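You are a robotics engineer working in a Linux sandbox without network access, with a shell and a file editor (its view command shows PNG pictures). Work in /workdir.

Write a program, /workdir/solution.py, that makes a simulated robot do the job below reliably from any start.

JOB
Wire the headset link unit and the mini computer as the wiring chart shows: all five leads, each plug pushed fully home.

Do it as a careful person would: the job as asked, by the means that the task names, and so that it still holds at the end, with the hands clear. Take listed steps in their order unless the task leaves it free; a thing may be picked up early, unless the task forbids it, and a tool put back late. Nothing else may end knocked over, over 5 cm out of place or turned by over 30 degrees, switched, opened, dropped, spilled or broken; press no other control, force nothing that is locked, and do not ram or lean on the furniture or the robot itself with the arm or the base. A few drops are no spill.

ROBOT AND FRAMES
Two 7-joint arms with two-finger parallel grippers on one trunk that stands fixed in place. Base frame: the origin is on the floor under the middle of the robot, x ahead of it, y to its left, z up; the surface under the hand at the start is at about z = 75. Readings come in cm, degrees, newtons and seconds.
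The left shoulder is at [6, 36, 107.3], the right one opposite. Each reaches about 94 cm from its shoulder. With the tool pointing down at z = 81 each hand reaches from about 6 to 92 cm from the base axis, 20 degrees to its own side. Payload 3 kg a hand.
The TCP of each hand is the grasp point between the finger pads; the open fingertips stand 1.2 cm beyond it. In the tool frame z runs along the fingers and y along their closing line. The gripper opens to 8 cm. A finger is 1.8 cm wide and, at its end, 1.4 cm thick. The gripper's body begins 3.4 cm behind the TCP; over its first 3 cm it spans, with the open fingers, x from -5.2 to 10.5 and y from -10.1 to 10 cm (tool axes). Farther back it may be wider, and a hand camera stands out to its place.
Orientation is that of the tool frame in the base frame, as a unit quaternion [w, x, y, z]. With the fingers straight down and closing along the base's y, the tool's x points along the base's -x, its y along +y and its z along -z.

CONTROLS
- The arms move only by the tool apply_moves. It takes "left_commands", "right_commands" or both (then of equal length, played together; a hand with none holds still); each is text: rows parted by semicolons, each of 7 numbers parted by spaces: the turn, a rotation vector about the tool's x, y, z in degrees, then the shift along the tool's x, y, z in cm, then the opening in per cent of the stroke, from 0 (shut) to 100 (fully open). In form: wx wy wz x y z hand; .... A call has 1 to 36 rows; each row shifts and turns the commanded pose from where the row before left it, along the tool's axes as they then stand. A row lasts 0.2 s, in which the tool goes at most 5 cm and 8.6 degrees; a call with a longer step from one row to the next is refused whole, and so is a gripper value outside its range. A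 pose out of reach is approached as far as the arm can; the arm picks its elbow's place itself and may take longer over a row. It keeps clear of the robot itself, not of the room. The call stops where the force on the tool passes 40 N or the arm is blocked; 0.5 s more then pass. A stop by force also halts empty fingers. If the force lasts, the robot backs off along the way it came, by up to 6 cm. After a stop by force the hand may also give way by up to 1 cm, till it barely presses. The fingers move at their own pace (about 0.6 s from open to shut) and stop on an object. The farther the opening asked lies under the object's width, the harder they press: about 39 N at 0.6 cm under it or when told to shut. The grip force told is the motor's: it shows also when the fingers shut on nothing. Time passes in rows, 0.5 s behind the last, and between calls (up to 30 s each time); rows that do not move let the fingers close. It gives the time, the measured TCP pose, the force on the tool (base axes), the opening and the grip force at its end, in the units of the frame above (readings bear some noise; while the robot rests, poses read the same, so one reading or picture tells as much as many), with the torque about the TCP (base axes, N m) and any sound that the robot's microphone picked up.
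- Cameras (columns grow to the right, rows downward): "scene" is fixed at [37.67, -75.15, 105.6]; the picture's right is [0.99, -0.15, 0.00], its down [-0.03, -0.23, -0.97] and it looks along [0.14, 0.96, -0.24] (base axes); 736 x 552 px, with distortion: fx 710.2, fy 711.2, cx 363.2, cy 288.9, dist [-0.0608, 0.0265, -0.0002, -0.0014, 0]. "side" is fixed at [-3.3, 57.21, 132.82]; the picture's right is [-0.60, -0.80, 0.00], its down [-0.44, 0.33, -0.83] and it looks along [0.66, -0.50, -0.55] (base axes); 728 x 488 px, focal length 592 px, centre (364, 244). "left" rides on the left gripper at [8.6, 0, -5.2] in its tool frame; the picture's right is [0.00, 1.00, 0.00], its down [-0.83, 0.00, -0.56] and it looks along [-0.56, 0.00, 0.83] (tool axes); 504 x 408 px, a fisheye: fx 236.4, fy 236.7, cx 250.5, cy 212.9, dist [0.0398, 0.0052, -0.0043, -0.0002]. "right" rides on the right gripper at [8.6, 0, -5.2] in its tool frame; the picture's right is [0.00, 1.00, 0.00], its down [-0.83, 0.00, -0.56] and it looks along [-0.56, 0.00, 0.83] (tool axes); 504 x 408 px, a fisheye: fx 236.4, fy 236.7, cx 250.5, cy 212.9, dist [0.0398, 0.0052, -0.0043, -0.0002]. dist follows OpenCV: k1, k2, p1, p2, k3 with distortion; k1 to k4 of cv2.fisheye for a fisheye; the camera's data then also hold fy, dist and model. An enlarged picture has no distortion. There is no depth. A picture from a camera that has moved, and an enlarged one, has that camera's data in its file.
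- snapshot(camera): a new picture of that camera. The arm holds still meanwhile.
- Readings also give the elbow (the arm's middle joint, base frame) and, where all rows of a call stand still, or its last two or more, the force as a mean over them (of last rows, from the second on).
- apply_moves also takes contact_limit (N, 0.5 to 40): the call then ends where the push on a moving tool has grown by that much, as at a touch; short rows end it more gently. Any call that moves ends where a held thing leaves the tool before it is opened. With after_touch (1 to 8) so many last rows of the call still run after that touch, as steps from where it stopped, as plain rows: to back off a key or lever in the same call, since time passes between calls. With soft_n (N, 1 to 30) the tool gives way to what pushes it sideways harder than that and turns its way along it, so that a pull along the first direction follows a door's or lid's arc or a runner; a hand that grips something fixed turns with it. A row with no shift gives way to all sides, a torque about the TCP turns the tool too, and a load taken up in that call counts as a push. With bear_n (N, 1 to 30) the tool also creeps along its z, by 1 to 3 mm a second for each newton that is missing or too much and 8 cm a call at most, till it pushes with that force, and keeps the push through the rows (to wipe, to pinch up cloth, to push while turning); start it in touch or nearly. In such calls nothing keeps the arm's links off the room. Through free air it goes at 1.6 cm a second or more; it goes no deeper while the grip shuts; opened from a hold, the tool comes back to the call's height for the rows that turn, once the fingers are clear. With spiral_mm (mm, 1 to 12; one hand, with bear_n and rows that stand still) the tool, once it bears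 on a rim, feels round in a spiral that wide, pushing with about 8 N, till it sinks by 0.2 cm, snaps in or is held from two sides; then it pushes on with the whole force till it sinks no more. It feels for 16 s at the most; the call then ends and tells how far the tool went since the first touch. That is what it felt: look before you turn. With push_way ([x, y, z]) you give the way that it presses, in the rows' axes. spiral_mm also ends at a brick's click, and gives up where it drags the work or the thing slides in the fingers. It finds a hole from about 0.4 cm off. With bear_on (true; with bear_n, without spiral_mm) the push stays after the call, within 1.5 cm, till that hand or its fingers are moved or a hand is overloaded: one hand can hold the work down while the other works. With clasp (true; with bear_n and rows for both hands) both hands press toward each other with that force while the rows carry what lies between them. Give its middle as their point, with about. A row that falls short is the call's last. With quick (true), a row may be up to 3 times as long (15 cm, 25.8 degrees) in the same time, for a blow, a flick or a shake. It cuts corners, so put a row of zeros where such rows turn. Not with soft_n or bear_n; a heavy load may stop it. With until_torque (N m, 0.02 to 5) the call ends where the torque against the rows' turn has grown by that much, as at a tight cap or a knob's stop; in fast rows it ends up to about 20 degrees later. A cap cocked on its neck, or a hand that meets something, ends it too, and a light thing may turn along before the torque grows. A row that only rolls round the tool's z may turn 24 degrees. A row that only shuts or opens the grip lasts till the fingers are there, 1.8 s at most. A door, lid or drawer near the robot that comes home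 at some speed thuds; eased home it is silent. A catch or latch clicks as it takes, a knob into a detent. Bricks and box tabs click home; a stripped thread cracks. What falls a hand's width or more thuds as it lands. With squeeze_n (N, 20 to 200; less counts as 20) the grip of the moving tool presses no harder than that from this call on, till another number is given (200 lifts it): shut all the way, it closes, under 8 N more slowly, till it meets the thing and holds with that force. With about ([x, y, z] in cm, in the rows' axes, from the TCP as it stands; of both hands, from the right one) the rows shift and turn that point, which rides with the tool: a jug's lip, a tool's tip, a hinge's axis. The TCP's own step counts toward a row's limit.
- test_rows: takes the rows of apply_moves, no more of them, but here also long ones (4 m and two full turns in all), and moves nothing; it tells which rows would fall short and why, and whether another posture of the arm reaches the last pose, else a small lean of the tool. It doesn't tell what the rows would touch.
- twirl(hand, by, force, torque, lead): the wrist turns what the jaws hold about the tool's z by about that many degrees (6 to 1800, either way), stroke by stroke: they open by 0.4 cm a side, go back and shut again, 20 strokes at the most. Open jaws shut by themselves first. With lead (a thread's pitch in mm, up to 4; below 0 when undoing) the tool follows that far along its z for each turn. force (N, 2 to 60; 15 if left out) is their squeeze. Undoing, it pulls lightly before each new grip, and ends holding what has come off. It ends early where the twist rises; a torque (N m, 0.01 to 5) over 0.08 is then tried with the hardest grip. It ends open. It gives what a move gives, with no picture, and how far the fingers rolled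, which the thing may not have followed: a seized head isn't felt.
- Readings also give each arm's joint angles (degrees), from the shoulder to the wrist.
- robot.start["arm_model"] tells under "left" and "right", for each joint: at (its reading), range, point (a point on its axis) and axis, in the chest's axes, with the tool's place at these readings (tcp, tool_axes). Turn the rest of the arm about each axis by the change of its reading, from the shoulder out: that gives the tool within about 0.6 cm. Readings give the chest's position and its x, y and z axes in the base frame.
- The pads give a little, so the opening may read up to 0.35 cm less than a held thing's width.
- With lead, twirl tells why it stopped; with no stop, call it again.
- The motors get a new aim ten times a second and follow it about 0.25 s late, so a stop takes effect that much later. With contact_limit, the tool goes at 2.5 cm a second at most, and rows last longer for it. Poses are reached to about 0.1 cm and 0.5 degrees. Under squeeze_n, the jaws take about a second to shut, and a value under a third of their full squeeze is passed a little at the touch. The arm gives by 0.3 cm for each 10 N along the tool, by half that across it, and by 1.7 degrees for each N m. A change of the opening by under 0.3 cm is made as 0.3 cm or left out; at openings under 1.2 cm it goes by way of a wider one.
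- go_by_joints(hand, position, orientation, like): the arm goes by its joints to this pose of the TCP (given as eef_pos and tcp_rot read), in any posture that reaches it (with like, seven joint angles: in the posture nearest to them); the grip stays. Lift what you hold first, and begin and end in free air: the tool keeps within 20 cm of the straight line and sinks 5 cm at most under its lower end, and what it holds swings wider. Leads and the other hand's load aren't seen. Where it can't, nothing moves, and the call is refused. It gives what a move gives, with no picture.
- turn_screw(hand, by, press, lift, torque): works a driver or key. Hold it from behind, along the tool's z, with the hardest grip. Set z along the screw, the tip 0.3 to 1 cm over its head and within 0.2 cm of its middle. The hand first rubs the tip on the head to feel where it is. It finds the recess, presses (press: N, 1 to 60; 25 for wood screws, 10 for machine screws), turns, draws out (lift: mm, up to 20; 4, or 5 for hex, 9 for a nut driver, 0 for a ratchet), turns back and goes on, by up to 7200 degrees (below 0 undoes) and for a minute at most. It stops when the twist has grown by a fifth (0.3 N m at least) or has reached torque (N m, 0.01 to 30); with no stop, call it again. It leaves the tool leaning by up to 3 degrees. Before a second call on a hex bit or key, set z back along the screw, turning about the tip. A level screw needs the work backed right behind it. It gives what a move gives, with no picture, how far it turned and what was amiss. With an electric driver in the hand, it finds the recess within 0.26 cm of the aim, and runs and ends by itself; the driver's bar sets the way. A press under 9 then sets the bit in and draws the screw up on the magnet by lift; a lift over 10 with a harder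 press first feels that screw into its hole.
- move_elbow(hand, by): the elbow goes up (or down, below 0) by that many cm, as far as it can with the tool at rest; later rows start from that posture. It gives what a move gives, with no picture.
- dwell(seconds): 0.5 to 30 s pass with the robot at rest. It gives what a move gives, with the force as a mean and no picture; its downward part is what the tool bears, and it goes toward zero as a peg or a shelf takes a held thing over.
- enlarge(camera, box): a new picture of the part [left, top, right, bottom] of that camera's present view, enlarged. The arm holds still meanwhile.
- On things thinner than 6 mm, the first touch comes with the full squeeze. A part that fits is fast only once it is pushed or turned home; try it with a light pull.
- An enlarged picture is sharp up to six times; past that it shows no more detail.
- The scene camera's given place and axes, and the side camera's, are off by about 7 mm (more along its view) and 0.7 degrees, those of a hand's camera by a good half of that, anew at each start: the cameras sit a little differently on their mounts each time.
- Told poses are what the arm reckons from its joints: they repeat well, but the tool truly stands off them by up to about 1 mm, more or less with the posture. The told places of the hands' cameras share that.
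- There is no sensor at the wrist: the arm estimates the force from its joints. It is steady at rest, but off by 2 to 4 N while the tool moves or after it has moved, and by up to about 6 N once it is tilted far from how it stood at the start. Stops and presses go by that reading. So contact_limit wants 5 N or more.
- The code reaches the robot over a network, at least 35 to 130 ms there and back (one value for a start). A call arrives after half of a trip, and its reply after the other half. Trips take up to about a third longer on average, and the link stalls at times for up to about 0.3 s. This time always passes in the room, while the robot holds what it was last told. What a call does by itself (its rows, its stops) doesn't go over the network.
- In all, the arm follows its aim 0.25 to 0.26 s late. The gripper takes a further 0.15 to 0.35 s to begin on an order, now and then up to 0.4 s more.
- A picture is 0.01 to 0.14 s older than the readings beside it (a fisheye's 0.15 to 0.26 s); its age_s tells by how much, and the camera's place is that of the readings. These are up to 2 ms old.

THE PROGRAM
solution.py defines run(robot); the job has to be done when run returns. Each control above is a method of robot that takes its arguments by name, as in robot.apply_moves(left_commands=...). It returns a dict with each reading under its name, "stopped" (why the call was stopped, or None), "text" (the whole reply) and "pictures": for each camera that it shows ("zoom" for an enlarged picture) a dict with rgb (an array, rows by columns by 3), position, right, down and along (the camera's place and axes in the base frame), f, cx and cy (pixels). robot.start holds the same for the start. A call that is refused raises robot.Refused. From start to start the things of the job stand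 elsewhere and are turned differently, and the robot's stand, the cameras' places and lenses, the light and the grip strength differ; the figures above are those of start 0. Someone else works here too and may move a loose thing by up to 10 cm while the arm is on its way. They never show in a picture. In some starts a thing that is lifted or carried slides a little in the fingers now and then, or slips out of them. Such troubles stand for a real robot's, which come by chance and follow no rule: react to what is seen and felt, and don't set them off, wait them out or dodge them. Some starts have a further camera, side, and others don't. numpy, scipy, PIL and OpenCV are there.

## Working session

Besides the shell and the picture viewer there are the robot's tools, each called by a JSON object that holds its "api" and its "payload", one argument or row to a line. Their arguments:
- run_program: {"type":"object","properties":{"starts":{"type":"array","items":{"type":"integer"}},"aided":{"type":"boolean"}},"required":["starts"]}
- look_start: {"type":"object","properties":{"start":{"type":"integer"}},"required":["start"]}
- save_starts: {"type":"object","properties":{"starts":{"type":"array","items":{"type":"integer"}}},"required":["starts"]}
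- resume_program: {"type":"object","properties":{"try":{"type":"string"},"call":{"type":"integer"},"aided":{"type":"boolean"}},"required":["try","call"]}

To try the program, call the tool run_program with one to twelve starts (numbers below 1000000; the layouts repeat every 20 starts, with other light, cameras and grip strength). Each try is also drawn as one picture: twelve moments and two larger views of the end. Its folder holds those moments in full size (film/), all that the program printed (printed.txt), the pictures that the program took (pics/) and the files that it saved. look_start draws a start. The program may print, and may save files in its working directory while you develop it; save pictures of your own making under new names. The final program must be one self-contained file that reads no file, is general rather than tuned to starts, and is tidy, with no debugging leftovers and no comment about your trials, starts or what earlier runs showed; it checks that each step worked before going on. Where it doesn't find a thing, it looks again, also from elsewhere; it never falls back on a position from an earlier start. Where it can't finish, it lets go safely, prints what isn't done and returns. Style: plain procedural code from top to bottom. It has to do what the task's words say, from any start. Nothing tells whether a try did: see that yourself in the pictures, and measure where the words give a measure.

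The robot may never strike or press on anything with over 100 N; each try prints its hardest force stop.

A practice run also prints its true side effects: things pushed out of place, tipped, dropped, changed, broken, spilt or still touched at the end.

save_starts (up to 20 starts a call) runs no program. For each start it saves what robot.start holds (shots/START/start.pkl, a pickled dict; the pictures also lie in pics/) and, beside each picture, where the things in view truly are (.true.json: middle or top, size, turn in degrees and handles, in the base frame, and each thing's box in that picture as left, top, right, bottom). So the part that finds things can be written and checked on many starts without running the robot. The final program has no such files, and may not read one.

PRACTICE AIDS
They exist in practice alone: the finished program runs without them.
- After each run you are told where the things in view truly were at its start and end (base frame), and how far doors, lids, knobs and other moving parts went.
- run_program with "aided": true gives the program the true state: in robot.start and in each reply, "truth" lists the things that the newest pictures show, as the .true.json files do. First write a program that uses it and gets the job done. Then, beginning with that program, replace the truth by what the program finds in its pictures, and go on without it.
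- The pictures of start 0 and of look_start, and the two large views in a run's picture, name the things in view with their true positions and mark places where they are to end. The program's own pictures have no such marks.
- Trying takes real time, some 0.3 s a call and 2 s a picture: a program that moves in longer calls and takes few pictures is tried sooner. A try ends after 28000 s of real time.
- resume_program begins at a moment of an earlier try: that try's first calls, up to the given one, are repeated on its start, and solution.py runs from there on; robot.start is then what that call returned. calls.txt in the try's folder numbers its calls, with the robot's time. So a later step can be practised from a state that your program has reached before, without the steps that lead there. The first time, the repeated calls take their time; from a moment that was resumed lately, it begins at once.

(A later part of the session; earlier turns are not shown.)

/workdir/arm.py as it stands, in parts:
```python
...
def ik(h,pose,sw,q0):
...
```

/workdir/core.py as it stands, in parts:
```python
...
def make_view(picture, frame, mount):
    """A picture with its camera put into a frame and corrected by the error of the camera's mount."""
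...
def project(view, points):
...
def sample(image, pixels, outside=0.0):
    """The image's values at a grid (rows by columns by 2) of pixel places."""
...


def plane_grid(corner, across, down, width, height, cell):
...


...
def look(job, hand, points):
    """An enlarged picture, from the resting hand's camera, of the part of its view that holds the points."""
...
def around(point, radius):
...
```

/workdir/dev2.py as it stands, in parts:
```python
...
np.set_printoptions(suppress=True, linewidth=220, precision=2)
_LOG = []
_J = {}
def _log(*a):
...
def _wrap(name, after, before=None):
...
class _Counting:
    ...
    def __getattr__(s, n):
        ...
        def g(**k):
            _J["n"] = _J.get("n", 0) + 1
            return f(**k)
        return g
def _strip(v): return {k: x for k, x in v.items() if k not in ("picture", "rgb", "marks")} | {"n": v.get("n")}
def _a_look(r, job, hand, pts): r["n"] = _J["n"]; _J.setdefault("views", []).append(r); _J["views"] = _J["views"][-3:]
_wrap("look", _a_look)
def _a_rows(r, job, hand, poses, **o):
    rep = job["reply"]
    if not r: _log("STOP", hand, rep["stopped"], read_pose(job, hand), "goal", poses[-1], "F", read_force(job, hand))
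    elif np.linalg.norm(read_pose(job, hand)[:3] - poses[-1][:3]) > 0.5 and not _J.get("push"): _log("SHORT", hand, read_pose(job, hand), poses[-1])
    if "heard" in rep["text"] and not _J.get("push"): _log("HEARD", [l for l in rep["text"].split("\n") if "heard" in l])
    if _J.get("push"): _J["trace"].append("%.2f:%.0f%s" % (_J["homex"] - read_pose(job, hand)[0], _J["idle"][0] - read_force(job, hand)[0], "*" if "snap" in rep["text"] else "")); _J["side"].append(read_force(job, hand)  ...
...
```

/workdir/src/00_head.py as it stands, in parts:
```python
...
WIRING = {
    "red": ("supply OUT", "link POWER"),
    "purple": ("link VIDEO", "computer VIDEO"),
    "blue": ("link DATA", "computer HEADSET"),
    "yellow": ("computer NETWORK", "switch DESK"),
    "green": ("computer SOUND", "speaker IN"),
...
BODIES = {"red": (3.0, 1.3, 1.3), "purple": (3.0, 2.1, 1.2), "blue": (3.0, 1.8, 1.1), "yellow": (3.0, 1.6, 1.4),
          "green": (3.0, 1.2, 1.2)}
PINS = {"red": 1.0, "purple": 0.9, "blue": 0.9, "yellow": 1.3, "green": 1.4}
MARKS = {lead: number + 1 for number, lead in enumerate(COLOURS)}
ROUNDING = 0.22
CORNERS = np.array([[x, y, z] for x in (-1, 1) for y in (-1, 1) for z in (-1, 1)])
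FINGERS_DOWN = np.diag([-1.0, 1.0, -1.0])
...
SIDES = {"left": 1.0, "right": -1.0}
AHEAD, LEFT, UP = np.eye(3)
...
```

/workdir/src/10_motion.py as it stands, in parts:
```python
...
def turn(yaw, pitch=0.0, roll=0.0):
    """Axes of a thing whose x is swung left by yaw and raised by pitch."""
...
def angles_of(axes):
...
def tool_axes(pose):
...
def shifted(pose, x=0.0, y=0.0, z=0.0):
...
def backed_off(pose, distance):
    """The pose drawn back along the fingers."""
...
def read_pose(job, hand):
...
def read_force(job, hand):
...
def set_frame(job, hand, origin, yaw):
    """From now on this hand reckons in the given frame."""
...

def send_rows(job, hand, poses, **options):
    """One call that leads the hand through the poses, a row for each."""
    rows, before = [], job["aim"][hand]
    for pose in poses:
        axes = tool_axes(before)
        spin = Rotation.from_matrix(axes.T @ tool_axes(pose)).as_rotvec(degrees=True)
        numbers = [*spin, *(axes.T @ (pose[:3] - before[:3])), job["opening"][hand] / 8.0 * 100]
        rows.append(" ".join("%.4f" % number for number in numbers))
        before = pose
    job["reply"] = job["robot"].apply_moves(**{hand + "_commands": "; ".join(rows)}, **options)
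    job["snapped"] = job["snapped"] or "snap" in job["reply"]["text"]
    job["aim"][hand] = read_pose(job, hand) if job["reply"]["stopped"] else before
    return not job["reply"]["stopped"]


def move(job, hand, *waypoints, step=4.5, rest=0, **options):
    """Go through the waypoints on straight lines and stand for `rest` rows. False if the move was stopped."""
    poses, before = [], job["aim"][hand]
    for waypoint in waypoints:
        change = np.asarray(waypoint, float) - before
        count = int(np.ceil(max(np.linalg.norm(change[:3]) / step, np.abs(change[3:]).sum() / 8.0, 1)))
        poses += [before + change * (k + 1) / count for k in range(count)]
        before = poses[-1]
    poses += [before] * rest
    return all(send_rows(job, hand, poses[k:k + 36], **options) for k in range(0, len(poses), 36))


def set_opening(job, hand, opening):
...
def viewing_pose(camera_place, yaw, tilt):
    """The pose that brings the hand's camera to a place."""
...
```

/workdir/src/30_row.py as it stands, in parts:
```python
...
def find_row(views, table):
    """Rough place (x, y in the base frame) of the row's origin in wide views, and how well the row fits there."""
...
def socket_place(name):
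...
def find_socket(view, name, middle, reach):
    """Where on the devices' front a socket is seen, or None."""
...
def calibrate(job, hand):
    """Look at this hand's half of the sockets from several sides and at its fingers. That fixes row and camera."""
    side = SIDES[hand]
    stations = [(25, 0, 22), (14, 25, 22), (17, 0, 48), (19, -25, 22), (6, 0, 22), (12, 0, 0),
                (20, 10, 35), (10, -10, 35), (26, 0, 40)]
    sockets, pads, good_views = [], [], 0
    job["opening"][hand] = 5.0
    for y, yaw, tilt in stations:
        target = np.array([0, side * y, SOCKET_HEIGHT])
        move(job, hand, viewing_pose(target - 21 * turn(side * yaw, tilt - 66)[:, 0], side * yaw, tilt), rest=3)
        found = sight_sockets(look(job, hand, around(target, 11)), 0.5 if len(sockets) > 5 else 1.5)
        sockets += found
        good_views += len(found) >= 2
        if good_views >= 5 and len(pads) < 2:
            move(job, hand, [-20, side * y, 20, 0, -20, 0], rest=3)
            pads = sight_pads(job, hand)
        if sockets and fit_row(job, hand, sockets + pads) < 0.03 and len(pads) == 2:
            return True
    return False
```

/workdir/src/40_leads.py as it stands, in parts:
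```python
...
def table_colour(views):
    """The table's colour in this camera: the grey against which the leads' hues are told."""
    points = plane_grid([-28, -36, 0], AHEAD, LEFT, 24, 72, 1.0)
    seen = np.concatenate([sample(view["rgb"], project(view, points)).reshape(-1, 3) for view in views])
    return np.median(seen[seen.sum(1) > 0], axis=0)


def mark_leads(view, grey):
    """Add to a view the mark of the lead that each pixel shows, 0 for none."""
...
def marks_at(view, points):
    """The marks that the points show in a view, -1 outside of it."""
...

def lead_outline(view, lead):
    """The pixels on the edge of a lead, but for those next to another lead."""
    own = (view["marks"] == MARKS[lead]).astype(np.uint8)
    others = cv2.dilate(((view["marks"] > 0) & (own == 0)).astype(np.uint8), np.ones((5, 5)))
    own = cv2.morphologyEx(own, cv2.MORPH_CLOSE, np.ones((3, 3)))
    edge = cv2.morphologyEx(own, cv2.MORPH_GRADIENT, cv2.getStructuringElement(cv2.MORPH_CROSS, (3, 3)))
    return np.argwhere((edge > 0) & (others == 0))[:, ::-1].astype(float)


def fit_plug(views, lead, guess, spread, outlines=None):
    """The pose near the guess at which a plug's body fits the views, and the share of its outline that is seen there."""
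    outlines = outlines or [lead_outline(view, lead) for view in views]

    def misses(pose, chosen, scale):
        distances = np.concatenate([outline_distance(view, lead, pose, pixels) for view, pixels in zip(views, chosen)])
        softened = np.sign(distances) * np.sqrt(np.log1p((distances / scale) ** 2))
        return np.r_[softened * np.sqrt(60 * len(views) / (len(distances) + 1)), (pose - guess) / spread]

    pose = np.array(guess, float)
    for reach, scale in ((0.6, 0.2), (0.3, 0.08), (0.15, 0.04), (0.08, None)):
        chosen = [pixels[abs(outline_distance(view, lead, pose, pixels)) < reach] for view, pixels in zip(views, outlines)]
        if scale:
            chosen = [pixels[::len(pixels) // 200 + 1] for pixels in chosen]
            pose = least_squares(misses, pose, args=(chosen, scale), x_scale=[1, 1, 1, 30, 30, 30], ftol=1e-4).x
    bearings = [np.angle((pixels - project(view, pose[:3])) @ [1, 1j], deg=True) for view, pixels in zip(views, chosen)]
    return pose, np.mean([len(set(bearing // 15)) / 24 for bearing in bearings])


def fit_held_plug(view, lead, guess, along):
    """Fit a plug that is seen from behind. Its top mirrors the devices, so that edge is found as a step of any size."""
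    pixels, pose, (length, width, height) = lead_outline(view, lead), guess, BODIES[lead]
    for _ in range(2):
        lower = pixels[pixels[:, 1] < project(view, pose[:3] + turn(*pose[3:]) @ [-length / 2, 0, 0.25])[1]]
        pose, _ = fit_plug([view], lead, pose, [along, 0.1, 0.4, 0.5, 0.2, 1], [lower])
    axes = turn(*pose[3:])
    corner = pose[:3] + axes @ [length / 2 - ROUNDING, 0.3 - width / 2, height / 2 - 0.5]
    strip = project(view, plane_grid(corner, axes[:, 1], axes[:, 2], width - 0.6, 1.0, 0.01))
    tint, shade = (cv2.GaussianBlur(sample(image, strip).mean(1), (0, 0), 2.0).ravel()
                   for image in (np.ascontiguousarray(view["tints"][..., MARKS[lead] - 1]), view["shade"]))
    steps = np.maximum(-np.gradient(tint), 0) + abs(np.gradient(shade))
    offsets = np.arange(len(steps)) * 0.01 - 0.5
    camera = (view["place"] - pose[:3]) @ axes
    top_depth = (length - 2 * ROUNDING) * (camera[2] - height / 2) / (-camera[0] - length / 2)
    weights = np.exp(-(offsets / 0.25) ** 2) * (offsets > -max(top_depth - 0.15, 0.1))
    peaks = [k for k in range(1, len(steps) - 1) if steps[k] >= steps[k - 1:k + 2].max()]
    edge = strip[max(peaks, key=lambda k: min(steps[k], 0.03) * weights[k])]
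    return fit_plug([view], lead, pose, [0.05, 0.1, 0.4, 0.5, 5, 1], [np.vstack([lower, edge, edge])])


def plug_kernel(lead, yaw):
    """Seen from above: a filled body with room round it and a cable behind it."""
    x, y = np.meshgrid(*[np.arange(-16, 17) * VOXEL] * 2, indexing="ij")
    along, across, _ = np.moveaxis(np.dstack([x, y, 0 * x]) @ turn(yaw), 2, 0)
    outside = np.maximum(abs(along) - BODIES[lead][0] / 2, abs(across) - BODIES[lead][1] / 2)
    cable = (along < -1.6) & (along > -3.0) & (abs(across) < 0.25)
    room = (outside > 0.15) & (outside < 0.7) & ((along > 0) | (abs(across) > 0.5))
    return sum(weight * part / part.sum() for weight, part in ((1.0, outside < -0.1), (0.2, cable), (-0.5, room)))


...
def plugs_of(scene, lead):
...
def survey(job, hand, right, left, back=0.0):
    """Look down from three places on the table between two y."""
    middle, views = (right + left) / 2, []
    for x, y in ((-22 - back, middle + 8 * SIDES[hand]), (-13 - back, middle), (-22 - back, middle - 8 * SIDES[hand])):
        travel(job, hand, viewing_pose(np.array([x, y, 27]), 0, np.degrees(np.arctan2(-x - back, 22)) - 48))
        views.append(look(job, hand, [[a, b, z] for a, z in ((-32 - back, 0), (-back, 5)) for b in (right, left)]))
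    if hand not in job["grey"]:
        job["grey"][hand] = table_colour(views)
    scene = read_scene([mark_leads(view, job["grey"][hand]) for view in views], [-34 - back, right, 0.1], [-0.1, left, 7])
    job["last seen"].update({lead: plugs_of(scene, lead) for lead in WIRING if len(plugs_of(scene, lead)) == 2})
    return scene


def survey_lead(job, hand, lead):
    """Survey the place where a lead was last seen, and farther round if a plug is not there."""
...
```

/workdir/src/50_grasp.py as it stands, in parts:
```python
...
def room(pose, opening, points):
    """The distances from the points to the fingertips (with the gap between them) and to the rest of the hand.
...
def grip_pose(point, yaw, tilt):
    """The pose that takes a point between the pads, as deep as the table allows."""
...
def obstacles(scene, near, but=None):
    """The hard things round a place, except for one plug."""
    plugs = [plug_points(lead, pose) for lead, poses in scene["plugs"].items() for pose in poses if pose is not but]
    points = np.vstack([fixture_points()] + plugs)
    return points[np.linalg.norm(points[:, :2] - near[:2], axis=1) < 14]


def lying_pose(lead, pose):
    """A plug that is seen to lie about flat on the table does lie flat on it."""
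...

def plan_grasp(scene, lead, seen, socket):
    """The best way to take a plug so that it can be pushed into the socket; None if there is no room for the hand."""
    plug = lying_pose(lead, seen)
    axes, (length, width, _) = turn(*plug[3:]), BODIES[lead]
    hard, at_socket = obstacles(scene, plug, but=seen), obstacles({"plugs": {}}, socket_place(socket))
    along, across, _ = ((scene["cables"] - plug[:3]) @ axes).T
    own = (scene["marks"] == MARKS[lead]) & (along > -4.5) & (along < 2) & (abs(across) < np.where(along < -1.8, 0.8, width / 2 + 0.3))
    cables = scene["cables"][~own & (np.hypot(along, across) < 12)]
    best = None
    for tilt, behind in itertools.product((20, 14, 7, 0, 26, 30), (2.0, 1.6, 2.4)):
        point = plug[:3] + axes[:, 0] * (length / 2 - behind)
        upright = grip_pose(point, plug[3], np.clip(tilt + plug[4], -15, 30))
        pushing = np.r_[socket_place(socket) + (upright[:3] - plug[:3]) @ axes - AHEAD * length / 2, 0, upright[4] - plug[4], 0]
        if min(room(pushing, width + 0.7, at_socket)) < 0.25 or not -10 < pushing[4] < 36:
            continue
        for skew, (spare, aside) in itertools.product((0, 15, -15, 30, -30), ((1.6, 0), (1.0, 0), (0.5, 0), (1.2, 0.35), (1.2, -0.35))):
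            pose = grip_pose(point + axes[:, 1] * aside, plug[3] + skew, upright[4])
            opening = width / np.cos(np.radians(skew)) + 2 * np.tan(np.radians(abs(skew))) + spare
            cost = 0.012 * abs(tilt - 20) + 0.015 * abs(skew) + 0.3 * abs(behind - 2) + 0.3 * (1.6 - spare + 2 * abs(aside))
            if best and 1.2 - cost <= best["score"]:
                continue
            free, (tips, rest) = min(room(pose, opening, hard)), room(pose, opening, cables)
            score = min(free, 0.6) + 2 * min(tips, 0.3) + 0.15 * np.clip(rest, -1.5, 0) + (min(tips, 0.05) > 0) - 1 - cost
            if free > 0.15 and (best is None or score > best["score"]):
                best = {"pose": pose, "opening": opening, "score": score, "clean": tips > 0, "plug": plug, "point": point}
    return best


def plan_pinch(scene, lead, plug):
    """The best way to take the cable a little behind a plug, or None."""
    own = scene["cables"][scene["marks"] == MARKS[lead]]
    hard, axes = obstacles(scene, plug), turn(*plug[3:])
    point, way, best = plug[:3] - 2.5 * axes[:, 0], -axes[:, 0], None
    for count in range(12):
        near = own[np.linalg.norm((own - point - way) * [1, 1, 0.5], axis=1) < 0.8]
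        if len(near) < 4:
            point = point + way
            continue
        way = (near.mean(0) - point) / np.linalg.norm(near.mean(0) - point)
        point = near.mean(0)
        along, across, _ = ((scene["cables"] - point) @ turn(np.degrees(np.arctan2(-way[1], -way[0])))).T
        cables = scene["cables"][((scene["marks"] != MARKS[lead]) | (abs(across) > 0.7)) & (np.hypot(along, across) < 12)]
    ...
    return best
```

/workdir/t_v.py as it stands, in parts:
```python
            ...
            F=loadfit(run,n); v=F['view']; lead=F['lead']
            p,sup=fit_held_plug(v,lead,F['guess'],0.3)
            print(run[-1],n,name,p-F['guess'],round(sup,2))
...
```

View /workdir/v/a.png

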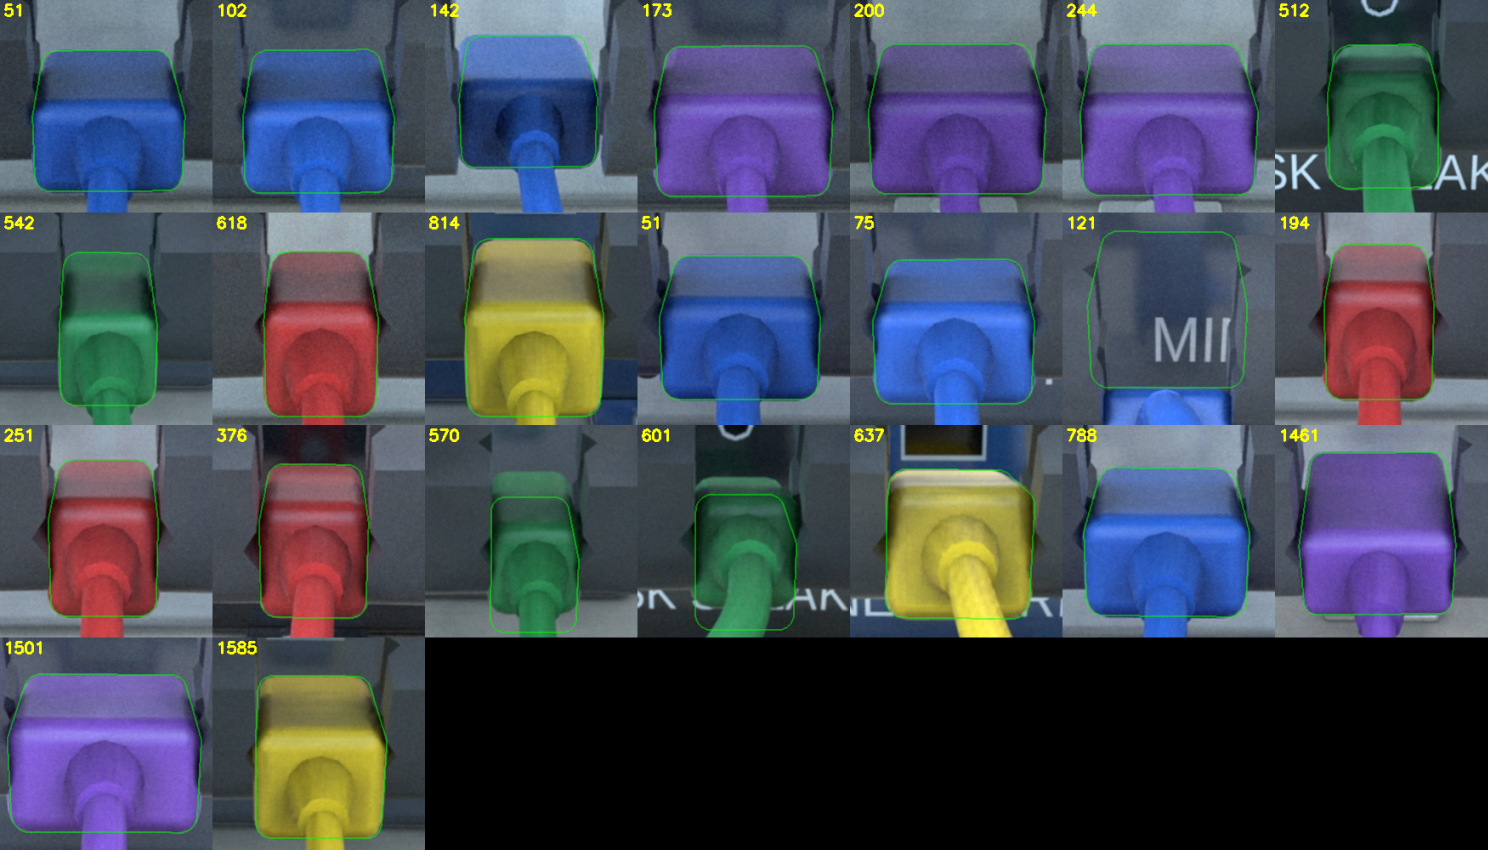

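```bash
cd /workdir && python3 - <<'E'
s=open('src/40_leads.py').read()
a=s.index('def lead_outline'); b=s.index('def fit_plug')
s=s[:a]+'''def lead_outline(view, lead, least_width=1):
    """The pixels on the edge of a lead's parts that are at least so many pixels wide, but for those next to another lead."""
    own = (view["marks"] == MARKS[lead]).astype(np.uint8)
    others = cv2.dilate(((view["marks"] > 0) & (own == 0)).astype(np.uint8), np.ones((5, 5)))
    own = cv2.morphologyEx(own, cv2.MORPH_CLOSE, np.ones((3, 3)))
    own = cv2.morphologyEx(own, cv2.MORPH_OPEN, np.ones((1, int(least_width) // 2 * 2 + 1)))
    edge = cv2.morphologyEx(own, cv2.MORPH_GRADIENT, cv2.getStructuringElement(cv2.MORPH_CROSS, (3, 3)))
    return np.argwhere((edge > 0) & (others == 0))[:, ::-1].astype(float)


'''+s[b:]
a=s.index('def fit_held_plug'); b=s.index('def plug_kernel')
s=s[:a]+'''def top_edge(view, lead, pose):
    """Pixels on the far edge of a plug's top. The top mirrors the devices, so the edge may be only a faint step."""
    axes, (length, width, height) = turn(*pose[3:]), BODIES[lead]
    corner = pose[:3] + axes @ [length / 2 - ROUNDING, 0.3 - width / 2, height / 2 - 0.5]
    strip = project(view, plane_grid(corner, axes[:, 1], axes[:, 2], width - 0.6, 1.0, 0.01))
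    tint, shade = (cv2.GaussianBlur(sample(image, strip).mean(1), (0, 0), 2.0).ravel()
                   for image in (np.ascontiguousarray(view["tints"][..., MARKS[lead] - 1]), view["shade"]))
    steps = np.maximum(-np.gradient(tint), 0) + abs(np.gradient(shade))
    offsets = np.arange(len(steps)) * 0.01 - 0.5
    camera = (view["place"] - pose[:3]) @ axes
    foreshortened = (length - 2 * ROUNDING) * (camera[2] - height / 2) / (-camera[0] - length / 2)
    peaks = (steps >= np.roll(steps, 1)) & (steps >= np.roll(steps, -1)) & (offsets > -max(foreshortened - 0.15, 0.1))
    return strip[np.argmax(peaks * np.minimum(steps, 0.03) * np.exp(-(offsets / 0.25) ** 2))]


def fit_held_plug(view, lead, guess):
    """The pose of a plug that is seen from behind, by the lower part of its back and by its top; None if it is gone."""
    pose, (length, width, height) = guess, BODIES[lead]
    pixels = lead_outline(view, lead, 0.92 * view["focal"][0] / (np.linalg.norm(guess[:3] - view["place"]) - length / 2))
    for _ in range(2):
        lower = pixels[pixels[:, 1] < project(view, pose[:3] + turn(*pose[3:]) @ [-length / 2, 0, 0.25])[1]]
        pose, _ = fit_plug([view], lead, pose, [0.12, 0.1, 0.4, 0.5, 0.2, 1], [lower])
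    edge = top_edge(view, lead, pose)
    pose, support = fit_plug([view], lead, pose, [0.05, 0.1, 0.4, 0.5, 5, 1], [np.vstack([lower, edge, edge])])
    back = pose[:3] + (CORNERS * [0, width / 2 - 0.3, height / 2 - 0.25] - AHEAD * length / 2) @ turn(*pose[3:]).T
    return pose if support > 0.4 and np.mean(marks_at(view, back) == MARKS[lead]) > 0.6 else None


'''+s[b:]
open('src/40_leads.py','w').write(s)

s=open('src/10_motion.py').read()
a=s.index('def send_rows'); b=s.index('def move(')
s=s[:a]+'''def rows_through(job, hand, poses):
    """The commands that lead the hand through the poses, a row for each."""
    rows = []
    for before, pose in zip([job["aim"][hand]] + poses, poses):
        axes = tool_axes(before)
        spin = Rotation.from_matrix(axes.T @ tool_axes(pose)).as_rotvec(degrees=True)
        numbers = [*spin, *(axes.T @ (pose[:3] - before[:3])), job["opening"][hand] / 8.0 * 100]
        rows.append(" ".join("%.4f" % number for number in numbers))
    return {hand + "_commands": "; ".join(rows)}


def in_reach(job, hand, poses):
    return "every row is in reach" in job["robot"].test_rows(**rows_through(job, hand, poses))["text"]


def send_rows(job, hand, poses, **options):
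    """One call of rows. False if it was stopped or fell short; the hand's aim is then where it stands."""
    reply = job["reply"] = job["robot"].apply_moves(**rows_through(job, hand, poses), **options)
    job["snapped"] = job["snapped"] or "snap" in reply["text"]
    arrived = not reply["stopped"] and "out of reach" not in reply["text"]
    job["aim"][hand] = poses[-1] if arrived else read_pose(job, hand)
    return arrived


'''+s[b:]
s+='''

def set_posture(job, hand):
    """High over the table, swing the elbow to the right: that keeps the wrist bent and far from its joints' ends."""
    pose = np.array([-20, SIDES[hand] * 22, 32, 0, 0, 0.0])
    move(job, hand, shifted(job["aim"][hand], z=max(pose[2] - job["aim"][hand][2], 0)))
    origin, axes = job["frame"][hand]
    x, y, z, w = Rotation.from_matrix(axes @ tool_axes(pose)).as_quat()
    job["reply"] = job["robot"].go_by_joints(hand=hand, position=list(origin + axes @ pose[:3]), orientation=[w, x, y, z],
                                             like=POSTURES[hand])
    job["aim"][hand] = pose


def posture_is_good(job, hand):
    tool, elbow = (np.array(job["reply"][hand + name][:2]) - SHOULDERS[hand] for name in ("_eef_pos", "_elbow"))
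    swing = (tool[1] * elbow[0] - tool[0] * elbow[1]) / np.linalg.norm(tool)
    angles = job["reply"][hand + "_joint angles"]
    return (swing > 12 or angles[3] < 100) and abs(angles[4]) < 125 and angles[5] > 10


def travel(job, hand, pose):
    """Bring the empty hand through free air to a pose, and let it come to rest there."""
    if not move(job, hand, pose, rest=3):
        set_posture(job, hand)
        move(job, hand, pose, rest=3)


def park(job, hand):
    aside = np.array([-18, SIDES[hand] * 38, 30, 0, 0, 0.0])
    if np.abs(job["aim"][hand] - aside).max() > 1:
        move(job, hand, shifted(job["aim"][hand], z=max(20 - job["aim"][hand][2], 0)))
        travel(job, hand, aside)
'''
open('src/10_motion.py','w').write(s)

s=open('src/00_head.py').read()
s=s.replace('AHEAD, LEFT','''SHOULDERS = {"left": np.array([6.0, 36.0]), "right": np.array([6.0, -36.0])}
POSTURES = {"left": [-70, -42, 86, 132, 44, 66, -10], "right": [62, 42, -94, 132, 44, 66, -58]}
AHEAD, LEFT''')
open('src/00_head.py','w').write(s)

s=open('src/40_leads.py').read()
s=s.replace('''    middle, views = (right + left) / 2, []
''','''    middle, views = (right + left) / 2, []
    if not posture_is_good(job, hand):
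        set_posture(job, hand)
''')
open('src/40_leads.py','w').write(s)

s=open('src/50_grasp.py').read()
s=s.replace("for lead, poses in scene[\"plugs\"].items() for pose in poses if pose is not but]","for lead, pose in scene[\"plugs\"] if pose is not but]").replace('{"plugs": {}}','{"plugs": []}')
a=s.index('def plan_grasp'); b=s.index('def plan_pinch')
s=s[:a]+'''def plan_grasps(scene, lead, seen, socket):
    """The ways to take a plug so that it can be pushed into the socket, the best first."""
    plug = lying_pose(lead, seen)
    axes, (length, width, _) = turn(*plug[3:]), BODIES[lead]
    hard, at_socket = obstacles(scene, plug, but=seen), obstacles({"plugs": []}, socket_place(socket))
    along, across, _ = ((scene["cables"] - plug[:3]) @ axes).T
    own = (scene["marks"] == MARKS[lead]) & (along > -4.5) & (along < 2) & (abs(across) < np.where(along < -1.8, 0.8, width / 2 + 0.3))
    cables = scene["cables"][~own & (np.hypot(along, across) < 12)]
    best = {}
    for tilt, behind in itertools.product((18, 12, 6, 0, 24, 29), (2.0, 1.6, 2.4)):
        point = plug[:3] + axes[:, 0] * (length / 2 - behind)
        upright = grip_pose(point, plug[3], np.clip(tilt + plug[4], -15, 30))
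        pushing = np.r_[socket_place(socket) + (upright[:3] - plug[:3]) @ axes - AHEAD * length / 2, 0, upright[4] - plug[4], 0]
        if min(room(pushing, width + 0.7, at_socket)) < 0.25 or not -10 < pushing[4] < 36:
            continue
        for skew, (spare, aside) in itertools.product((0, 13, -13, 26, -26), ((1.6, 0), (1.0, 0), (0.5, 0), (1.2, 0.35), (1.2, -0.35))):
            pose = grip_pose(point + axes[:, 1] * aside, plug[3] + skew, upright[4])
            opening = width / np.cos(np.radians(skew)) + 2 * np.tan(np.radians(abs(skew))) + spare
            free, (tips, rest) = min(room(pose, opening, hard)), room(pose, opening, cables)
            cost = 0.012 * abs(tilt - 18) + 0.02 * abs(skew) + 0.3 * abs(behind - 2 + abs(skew) / 50) + 0.3 * (1.6 - spare + 2 * abs(aside))
            score = min(free, 0.6) + 2 * min(tips, 0.3) + 0.15 * np.clip(rest, -1.5, 0) - (tips <= 0) - cost
            if free > 0.15 and score > best.get((tilt, skew), {"score": -99})["score"]:
                best[tilt, skew] = {"pose": pose, "opening": opening, "score": score, "clean": tips > 0, "plug": plug,
                                    "point": point, "pushing": pushing}
    return sorted(best.values(), key=lambda grasp: -grasp["score"])


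'''+s[b:]
open('src/50_grasp.py','w').write(s)
E
cat > src/60_work.py <<'E'


# ---------------------------------------------------------------- plugging in

def carrying_way(start, goal):
    """Waypoints that lift a plug over the other leads and bring it to a pose before the devices."""
    height = 7.5 if abs(start[3]) < 40 else 11.5
    lifted = backed_off(start, max(height - start[2], 0) / np.cos(np.radians(start[4])))
    return [lifted, shifted(lifted, x=min(goal[0] - lifted[0], 0)), shifted(goal, z=height - goal[2]), goal]


def choose_grasp(job, hand, scene, lead, plug, socket):
    """The best grasp of a plug that the arm can follow all the way into the socket, or None."""
    for grasp in plan_grasps(scene, lead, plug, socket)[:12]:
        way = [backed_off(grasp["pose"], 15), grasp["pose"], *carrying_way(grasp["pose"], shifted(grasp["pushing"], x=-3.5, z=-1)),
               shifted(grasp["pushing"], x=1), backed_off(grasp["pushing"], 11)]
        if in_reach(job, hand, way):
            return grasp
    return None


def approach(job, hand, grasp):
    """Come to 6 cm from a grasp, over the devices first and then along the fingers."""
    job["opening"][hand] = grasp["opening"]
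    return move(job, hand, backed_off(grasp["pose"], 15), backed_off(grasp["pose"], 6), rest=3)


def take(job, hand, pose, width):
    """Go down to the pose and shut the fingers. True if they then hold a thing of that width."""
    if move(job, hand, backed_off(pose, 2.5), step=0.5, contact_limit=9):
        move(job, hand, pose, step=0.4, contact_limit=9)
    if np.linalg.norm(read_pose(job, hand)[:3] - pose[:3]) > 0.4:
        return False
    return -0.36 < set_opening(job, hand, 0.0) - width < 0.15


def let_go(job, hand, opening):
    """Open the fingers and draw the hand back to a safe height."""
    if job["opening"][hand] < opening:
        set_opening(job, hand, opening)
    start = job["aim"][hand]
    move(job, hand, backed_off(start, 1.5), backed_off(start, 3.5), backed_off(start, max(17 - start[2], 4)))


def pick_plug(job, hand, lead, grasp):
    """Check from close by that the plug is still there, and take it. Gives how it sits in the tool's axes, or None."""
    plug = grasp["plug"]
    if approach(job, hand, grasp):
        view = mark_leads(look(job, hand, around(plug[:3], 3.5)), job["grey"][hand])
        seen, support = fit_plug([view], lead, plug, [0.3, 0.3, 0.01, 4, 0.5, 0.5])
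        shift = seen[:3] - plug[:3]
        if support > 0.4 and np.linalg.norm(shift) < 0.45 and take(job, hand, shifted(grasp["pose"], *shift), BODIES[lead][1]):
            pose = read_pose(job, hand)
            axes = turn(pose[3], plug[4])
            middle = grasp["point"] + shift + axes[:, 0] * np.linalg.norm(plug[:3] - grasp["point"])
            return {"place": (middle - pose[:3]) @ tool_axes(pose) * [1, 0, 1], "axes": tool_axes(pose).T @ axes}
    let_go(job, hand, grasp["opening"])
    return None


def holding_pose(held, lead, tip):
    """The hand's pose at which the held plug points straight ahead and has its tip at a place."""
    pose = np.r_[0, 0, 0, angles_of(held["axes"].T @ FINGERS_DOWN)]
    local_tip = held["place"] + held["axes"][:, 0] * (BODIES[lead][0] / 2 + PINS[lead])
    return shifted(pose, *(tip - tool_axes(pose) @ local_tip))


def sight_plug_and_socket(job, hand, lead, socket, held):
    """See in one picture how the plug sits in the fingers (None if it is lost) and where the socket is."""
    pose, place = read_pose(job, hand), socket_place(socket)
    tool = tool_axes(pose)
    guess = np.r_[pose[:3] + tool @ held["place"], angles_of(tool @ held["axes"])]
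    view = mark_leads(look(job, hand, np.vstack([around(guess[:3], 2), around(place, 1.8)])), job["grey"][hand])
    plug, seen = fit_held_plug(view, lead, guess), find_socket(view, socket, place, 0.3)
    if plug is None or abs(job["reply"][hand + "_grip_width"] - BODIES[lead][1]) > 0.4:
        return None, place
    return {"place": (plug[:3] - pose[:3]) @ tool, "axes": tool.T @ turn(*plug[3:])}, place if seen is None else seen


def push_ahead(job, hand, distance, idle):
    """Advance the hand's aim. Gives the force it then pushes with and how far it truly went."""
    start = read_pose(job, hand)
    move(job, hand, shifted(job["aim"][hand], x=distance), step=0.35)
    return idle - read_force(job, hand)[0], read_pose(job, hand)[0] - start[0]


def ease_off(job, hand):
    move(job, hand, shifted(job["aim"][hand], x=read_pose(job, hand)[0] - job["aim"][hand][0] - 0.03))


def push_home(job, hand, idle):
    """Push in short steps till the plug has snapped in and bears on the front, or till the push is firm."""
    for _ in range(10):
        force, went = push_ahead(job, hand, 0.25, idle)
        if force > 29 or job["reply"]["stopped"] or (job["snapped"] and force > 13 and went < 0.05):
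            break
    ease_off(job, hand)


def feel_for_socket(job, hand):
    """With the pin on the rim, feel round for the opening."""
    ease_off(job, hand)
    pose = job["aim"][hand]
    send_rows(job, hand, [pose] * 2, bear_n=10, spiral_mm=3, push_way=list(AHEAD @ tool_axes(pose)))
    job["aim"][hand] = read_pose(job, hand)


def plug_in(job, hand, lead, socket, held):
    """Bring the held plug to its socket and push it home. True if it snapped in."""
    before = socket_place(socket) - [2.5, 0, 1.15]
    if not move(job, hand, *carrying_way(job["aim"][hand], holding_pose(held, lead, before)), step=2.5, rest=3):
        return False
    for _ in range(3):
        held, place = sight_plug_and_socket(job, hand, lead, socket, held)
        if held is None:
            return False
        goal = holding_pose(held, lead, place - 0.5 * AHEAD)
        if min(room(shifted(goal, x=0.5 + PINS[lead]), BODIES[lead][1], obstacles({"plugs": []}, goal))) < -0.1:
            return False
        if abs(goal[3:] - job["aim"][hand][3:]).max() < 4:
            move(job, hand, shifted(goal, x=-0.7), goal, step=1.0, rest=1)
            move(job, hand, shifted(goal, *(goal - read_pose(job, hand))[:3]), rest=1)
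            job["snapped"], idle = False, read_force(job, hand)[0]
            force, went = push_ahead(job, hand, 0.9, idle)
            if force > 9 and went < 0.65:
                feel_for_socket(job, hand)
            if read_pose(job, hand)[0] - goal[0] > 0.62 or force <= 9:
                push_home(job, hand, idle)
            if job["snapped"]:
                return True
            move(job, hand, shifted(goal, x=-0.7), step=0.5)
        move(job, hand, holding_pose(held, lead, before), step=1.0, rest=3)
    return False


def put_back(job, hand, grasp):
    """Lay what the hand still holds where it was taken from."""
    if job["reply"][hand + "_grip_width"] > 0.6:
        move(job, hand, shifted(job["aim"][hand], x=min(grasp["pushing"][0] - 3.5 - job["aim"][hand][0], 0)), step=1.0)
        *way, _ = carrying_way(grasp["pose"], job["aim"][hand])
        move(job, hand, *way[::-1], step=2.5)
        move(job, hand, shifted(grasp["pose"], z=0.2), step=0.5, contact_limit=8)


def drag_free(job, hand, scene, lead, plug):
    """Draw a plug that can't be gripped back by its cable, and turn it toward the devices."""
    pinch = plan_pinch(scene, lead, plug)
    if pinch is None:
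        return False
    if approach(job, hand, pinch) and take(job, hand, pinch["pose"], 0.37):
        raised = shifted(job["aim"][hand], z=0.4)
        way = pinch["way"] * [1, 1, 0] - (AHEAD if plug[0] > -18 else 0)
        goal = shifted(raised, *(6 * way / np.linalg.norm(way)))
        goal[3] -= np.clip(plug[3], -40, 40)
        move(job, hand, raised, goal, step=0.5, contact_limit=12)
    let_go(job, hand, pinch["opening"])
    return True


def note_progress(job, scene, lead):
    """Note the lead's sockets whose plugs are seen home. Gives the (plug, socket) pairs still to do, the next first."""
    sitting = scene["sitting"][lead]
    job["home"] -= set(WIRING[lead])
    job["home"] |= {socket for socket, plug in sitting.items() if plug[0] + BODIES[lead][0] / 2 > -0.28}
    pairs = list(zip(sorted(scene["loose"][lead], key=lambda plug: -plug[1]), [socket for socket in WIRING[lead] if socket not in sitting]))
    if sum(socket_place(socket)[1] - plug[1] for plug, socket in pairs) < 0:
        pairs.reverse()
    return [(plug, socket) for socket, plug in sitting.items() if socket not in job["home"]] + pairs


def use_hand(job, lead):
    """The hand on the side of the lead's sockets; the other one is put aside."""
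    hand, other = ("left", "right") if sum(socket_place(socket)[1] for socket in WIRING[lead]) > 0 else ("right", "left")
    park(job, other)
    return hand


def wire_lead(job, lead, insist):
    """Work on a lead till both its plugs are seen home. Unless `insist`, leave it alone while both are hemmed in."""
    hand, drags = use_hand(job, lead), 0
    for _ in range(6):
        scene = survey_lead(job, hand, lead)
        pairs = note_progress(job, scene, lead)
        plans = []
        for plug, socket in pairs:
            plans.append((plug, socket, choose_grasp(job, hand, scene, lead, plug, socket)))
            if plans[-1][2] and plans[-1][2]["clean"]:
                plans = plans[-1:]
                break
        else:
            if not pairs or (len(pairs) == 2 and not insist):
                return
            if drags < 3 and scene["loose"][lead] and drag_free(job, hand, scene, lead, pairs[-len(scene["loose"][lead])][0]):
                drags += 1
                continue
        plans = [plan for plan in plans if plan[2]]
        if not plans:
            return
        plug, socket, grasp = plans[0]
        held = pick_plug(job, hand, lead, grasp)
        if held is None:
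            continue
        if socket in scene["sitting"][lead]:
            push_home(job, hand, read_force(job, hand)[0])
        elif plug_in(job, hand, lead, socket, held):
            job["last seen"][lead] = [socket_place(socket)] + [pose for pose in plugs_of(scene, lead) if pose is not plug]
        else:
            put_back(job, hand, grasp)
        let_go(job, hand, BODIES[lead][1] + 0.7)


# ---------------------------------------------------------------- the job

def find_the_row(job):
    """Find the devices, fix both cameras by them and take a first look at the leads."""
    views = [make_view(job["robot"].start["pictures"][hand], job["frame"][hand], np.zeros(6)) for hand in SIDES]
    place, _ = find_row(views, 75.0)
    for hand in SIDES:
        set_frame(job, hand, [*place, 75.0], 0)
    for hand, other in (("left", "right"), ("right", "left")):
        park(job, other)
        set_posture(job, hand)
        if not calibrate(job, hand):
            return False
        survey(job, hand, SIDES[hand] * 17 - 26, SIDES[hand] * 17 + 26)
    return True


def run(robot):
    job = {"robot": robot, "reply": robot.start, "snapped": False, "home": set(), "last seen": {}, "grey": {},
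           "aim": {}, "frame": {}, "mount": {}, "opening": {}, "camera axes": {}}
    for hand in SIDES:
        job["frame"][hand], job["mount"][hand], job["opening"][hand] = (np.zeros(3), np.eye(3)), np.zeros(6), 8.0
        job["aim"][hand] = read_pose(job, hand)
        camera = make_view(robot.start["pictures"][hand], job["frame"][hand], job["mount"][hand])
        job["camera axes"][hand] = tool_axes(job["aim"][hand]).T @ camera["axes"]
    if find_the_row(job):
        order = sorted(WIRING, key=lambda lead: -max([plug[0] for plug in job["last seen"].get(lead, [])], default=-99))
        for round_number in range(2):
            for lead in order:
                if not job["home"] >= set(WIRING[lead]):
                    wire_lead(job, lead, insist=round_number > 0)
    for hand in SIDES:
        park(job, hand)
    missing = [f"{lead} lead to {socket}" for lead in WIRING for socket in WIRING[lead] if socket not in job["home"]]
    print("Not done: " + ", ".join(missing) if missing else "All five leads are plugged home.")
E
python3 - <<'E'
s=open('/workdir/src/30_row.py').read()
s=s.replace("move(job, hand, viewing_pose(target - 21 * turn(side * yaw, tilt - 66)[:, 0], side * yaw, tilt), rest=3)","travel(job, hand, viewing_pose(target - 21 * turn(side * yaw, tilt - 66)[:, 0], side * yaw, tilt))").replace("move(job, hand, [-20, side * y, 20, 0, -20, 0], rest=3)","travel(job, hand, [-14, side * y, 20, 0, -20, 0])")
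open('/workdir/src/30_row.py','w').write(s)
s=open('/workdir/dev2.py').read()
a=s.index('def _a_rows')
s=s[:a]+'''def _q(job, hand): return " ".join("%.0f" % a for a in job["reply"][hand + "_joint angles"])
def _a_rows(r, job, hand, poses, **o):
    rep = job["reply"]
    if not r: _log("STOP", hand, rep["stopped"] or [l for l in rep["text"].split("\\n") if "out of reach" in l], read_pose(job, hand), "goal", poses[-1], "F", read_force(job, hand), _q(job, hand))
    if "heard" in rep["text"] and "snap" not in rep["text"]: _log("HEARD", [l for l in rep["text"].split("\\n") if "heard" in l])
    if "spiral_mm" in o: _log("  SPIRAL", [l for l in rep["text"].split("\\n") if not l.startswith(("left_", "right_", "chest", "time"))], read_pose(job, hand) - poses[-1], read_force(job, hand))
_wrap("send_rows", _a_rows)
def _a_push(r, job, hand, d, idle): _J.setdefault("trace", []).append("%.2f:%.0f%s" % (r[1], r[0], "*" if "snap" in job["reply"]["text"] else ""))
_wrap("push_ahead", _a_push)
def _a_ease(r, job, hand): _log("  push", " ".join(_J.pop("trace", [])), "F", read_force(job, hand).round(0), _q(job, hand))
_wrap("ease_off", _a_ease)
def _a_survey(r, job, hand, *a):
    _log("survey", hand, np.array(a), " ".join("%s%d+%d" % (k[0], len(r["sitting"][k]), len(r["loose"][k])) for k in WIRING if plugs_of(r, k)))
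    pickle.dump({"scene": {**r, "cables": r["cables"].astype(np.float32), "marks": r["marks"].astype(np.uint8)}, "views": [_strip(v) for v in _J["views"]], "grey": job["grey"][hand], "args": a}, open("survey%03d.pkl" % _J["n"], "wb"))
_wrap("survey", _a_survey)
_wrap("calibrate", lambda r, job, hand: _log("calibrate", hand, r, job["frame"][hand][0], job["mount"][hand]))
_wrap("set_posture", lambda r, job, hand: _log("posture", hand, _q(job, hand)))
_wrap("note_progress", lambda r, job, scene, lead: _log(" state", lead, "in", np.array([p[0] + 1.5 for p in scene["sitting"][lead].values()]), *[p.round(1) for p in scene["loose"][lead]], "todo", [s for _, s in r]))
_wrap("choose_grasp", lambda r, job, hand, scene, lead, seen, socket: _log(" plan", socket, r and (r["pose"].round(1), round(r["opening"], 1), round(r["score"], 2), bool(r["clean"]))))
_wrap("in_reach", lambda r, job, hand, poses: r or _log("  UNREACHABLE", poses[1].round(0)))
_wrap("plan_pinch", lambda r, *a: _log(" PINCH", r))
_wrap("take", lambda r, job, hand, pose, w: _log("  take", r, read_pose(job, hand)[:3] - pose[:3], job["reply"][hand + "_grip_width"], w, _q(job, hand)))
def _dump_fit(view, lead, guess, r):
    pickle.dump({"view": _strip(view), "lead": lead, "guess": guess, "fit": r, "grey": _J["job"]["grey"]}, open("fit%03d.pkl" % _J["n"], "wb"))
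def _a_fit(r, views, lead, guess, spread, outlines=None):
    if len(views) == 1 and outlines is None and spread[0] < 1:
        _log("  near", r[0] - guess, "support %.2f" % r[1]); _dump_fit(views[0], lead, guess, r)
_wrap("fit_plug", _a_fit)
def _a_held(r, view, lead, guess): _log("  held", None if r is None else r - guess); _dump_fit(view, lead, guess, (guess if r is None else r, 0))
_wrap("fit_held_plug", _a_held)
_wrap("sight_plug_and_socket", lambda r, job, hand, lead, socket, held: _log("  socket", socket, (r[1] - socket_place(socket))[1:], "width", job["reply"][hand + "_grip_width"]))
_wrap("plug_in", lambda r, job, hand, lead, socket, held: _log(" plug_in", socket, r))
_run = run
def run(robot):
    t0 = time.time()
    try:
        _run(_Counting(robot))
    except Exception:
        _log(traceback.format_exc()); print(traceback.format_exc()[-600:])
    _log("END real", round(time.time() - t0))
'''
s=s.replace('("picture", "rgb", "marks")','("picture", "rgb", "marks", "tints", "shade")')
s=s.replace('''            _J["n"] = _J.get("n", 0) + 1
''','''            _J["n"] = _J.get("n", 0) + 1
            if _J["n"] > _LIMIT: raise RuntimeError("call limit")
''').replace('_LOG = []','_LIMIT = 650')
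open('/workdir/dev2.py','w').write(s)
E
cd /workdir; ./mk.sh dev2.py; sed -i "s/p,sup=fit_held_plug(v,lead,F\['guess'\],0.3)/p=fit_held_plug(v,lead,F['guess']); sup=0\n            if p is None: print(n,'None'); continue/" t_v.py; python3 t_v.py | awk '{printf "%s | ", $0} NR%3==0{print ""}' | sed 's/  */ /g'; cat > t_a.py <<'E'
from arm import *
for h in SIDES:
    q0,e,_=ik(h,np.array([46,22*SIDES[h]+3,107,0,0,0.]),-40*SIDES[h],np.array(POSTURES[h],float)); print(h,q0,e)
    for x,y,z,yaw,t in ((35,35,77,0,18),(35,0,77,0,18),(50,20,77,70,18),(50,20,77,-70,18),(68,35,80,0,29),(53,30,80,0,29),(68,-5,80,0,18),(65,-10,95,0,-17)):
        q,e,el=ik(h,np.array([x,y*SIDES[h],z,yaw,t,0.]),-40*SIDES[h],q0); print((x,y,z,yaw,t),q,'%.1f'%e,el)
E
python3 t_a.py
```

```text
0 51 link DATA [-0.09 -0.01 0. 0.04 -0.27 -0.25] 0 | 0 102 computer HEADSET [ 0. 0.02 -0.03 0.06 0.48 -0.3 ] 0 | 0 142 link DATA [ 0.37 -0.01 0.12 0.09 -1.02 -0.71] 0 | 
0 173 computer VIDEO [ 0.02 0.01 -0.04 0. 0.55 -0.47] 0 | 0 200 link VIDEO [ 0.04 0. -0.01 0.02 0.12 -0.31] 0 | 0 244 link VIDEO [ 0.04 0.01 -0.01 0.01 0.31 -0.32] 0 | 
0 512 speaker IN [ 0.1 -0.02 0.03 -0. -0.14 -0.55] 0 | 0 542 computer SOUND [-0.08 -0.02 0.08 0.03 -1.68 -0.19] 0 | 0 618 link POWER [-0.09 -0.02 -0. -0.01 -0.2 0.13] 0 | 
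0 814 switch DESK [-0.07 -0.04 0.08 0.01 -0.12 -0.3 ] 0 | 8 51 link DATA [ 0.03 0.04 0.04 -0.08 0.62 0.32] 0 | 8 75 computer HEADSET [ 0. 0.02 0. 0.01 0.57 -0.37] 0 | 
121 None | 8 194 link POWER [ 0.2 0.02 0.07 0. 0.7 -0.04] 0 | 8 251 link POWER [ 0.22 0.02 0.03 -0.01 0.69 0.05] 0 | 
8 376 supply OUT [ 0.11 0.05 0.02 -0.04 0.72 -0.32] 0 | 8 570 computer SOUND [ 0.18 -0.03 -0.02 -0.34 -0.28 -0.42] 0 | 8 601 speaker IN [ 0.28 -0.02 -0.01 -0.52 -0.03 -0.4 ] 0 | 
8 637 switch DESK [-0.02 0.02 0. -0.03 -0.08 -0.51] 0 | 8 788 link DATA [-0.35 0.02 0.11 0.02 0.58 -0.28] 0 | 8 1461 link VIDEO [ 0.12 0.05 0.08 0.07 0.48 -0.77] 0 | 
8 1501 computer VIDEO [ 0.01 0.01 0.05 0. 0.59 -0.45] 0 | 8 1585 computer NETWORK [-0.14 0.03 0.04 -0.01 -0.53 -0.44] 0 | left [-47. -42.  55. 140.  36.  71. -14.] 3.769229012817732e-06
(35, 35, 77, 0, 18) [ 53.  41. -53. 173. -38. -48.  46.] 0.0 [ 26.  20. 128.]
(35, 0, 77, 0, 18) [-56. -50. 128. 139.  82.  20.   3.] 0.0 [ -4.  10. 124.]
(50, 20, 77, 70, 18) [-90. -49. 126. 136.  52.  28.  65.] 0.0 [ 13.   9. 124.]
(50, 20, 77, -70, 18) [ -96.  -47.  121.  138.   98.   48. -121.] 0.0 [ 16.  11. 126.]
(68, 35, 80, 0, 29) [-123.  -54.  129.  116.  105.   26.  -70.] 0.0 [ 27.  16. 122.]
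(53, 30, 80, 0, 29) [-98. -47. 121. 140. 125.  24. -81.] 0.0 [ 16.  11. 126.]
(68, -5, 80, 0, 18) [-108.  -63.  135.   87.   48.   35.   12.] 0.0 [ 21.   9. 116.]
(65, -10, 95, 0, -17) [-133.  -70.  137.   30.   47.  102.   28.] 0.0 [ 32.  17. 113.]
right [ 270.   41. -239.  137.  -36.   71.   52.] 3.5864953681397085e-05
(35, 35, 77, 0, 18) [ 132.  -41. -128.  173.   40.  -49.  -42.] 0.0 [ 27. -50. 128.]
(35, 0, 77, 0, 18) [ 346.   47. -301.  139.  -98.   48.  123.] 0.0 [ 33. -35. 126.]
(50, 20, 77, 70, 18) [ 308.   50. -308.  138.  -82.   20.   -2.] 0.0 [ 28. -54. 124.]
(50, 20, 77, -70, 18) [ 321.   47. -301.  133.  -82.   57.  151.] 0.0 [ 31. -47. 126.]
(68, 35, 80, 0, 29) [ 306.   54. -309.  116. -106.   27.   72.] 0.0 [ 28. -56. 122.]
(53, 30, 80, 0, 29) [ 293.   46. -299.  142. -124.   33.   96.] 0.0 [ 23. -56. 127.]
(68, -5, 80, 0, 18) [ 360.   63. -314.   85.  -72.   48.   74.] 0.0 [ 37. -30. 117.]
(65, -10, 95, 0, -17) [ 382.   69. -317.   33.  -28.   98.   44.] 0.0 [ 33. -19. 113.]
```

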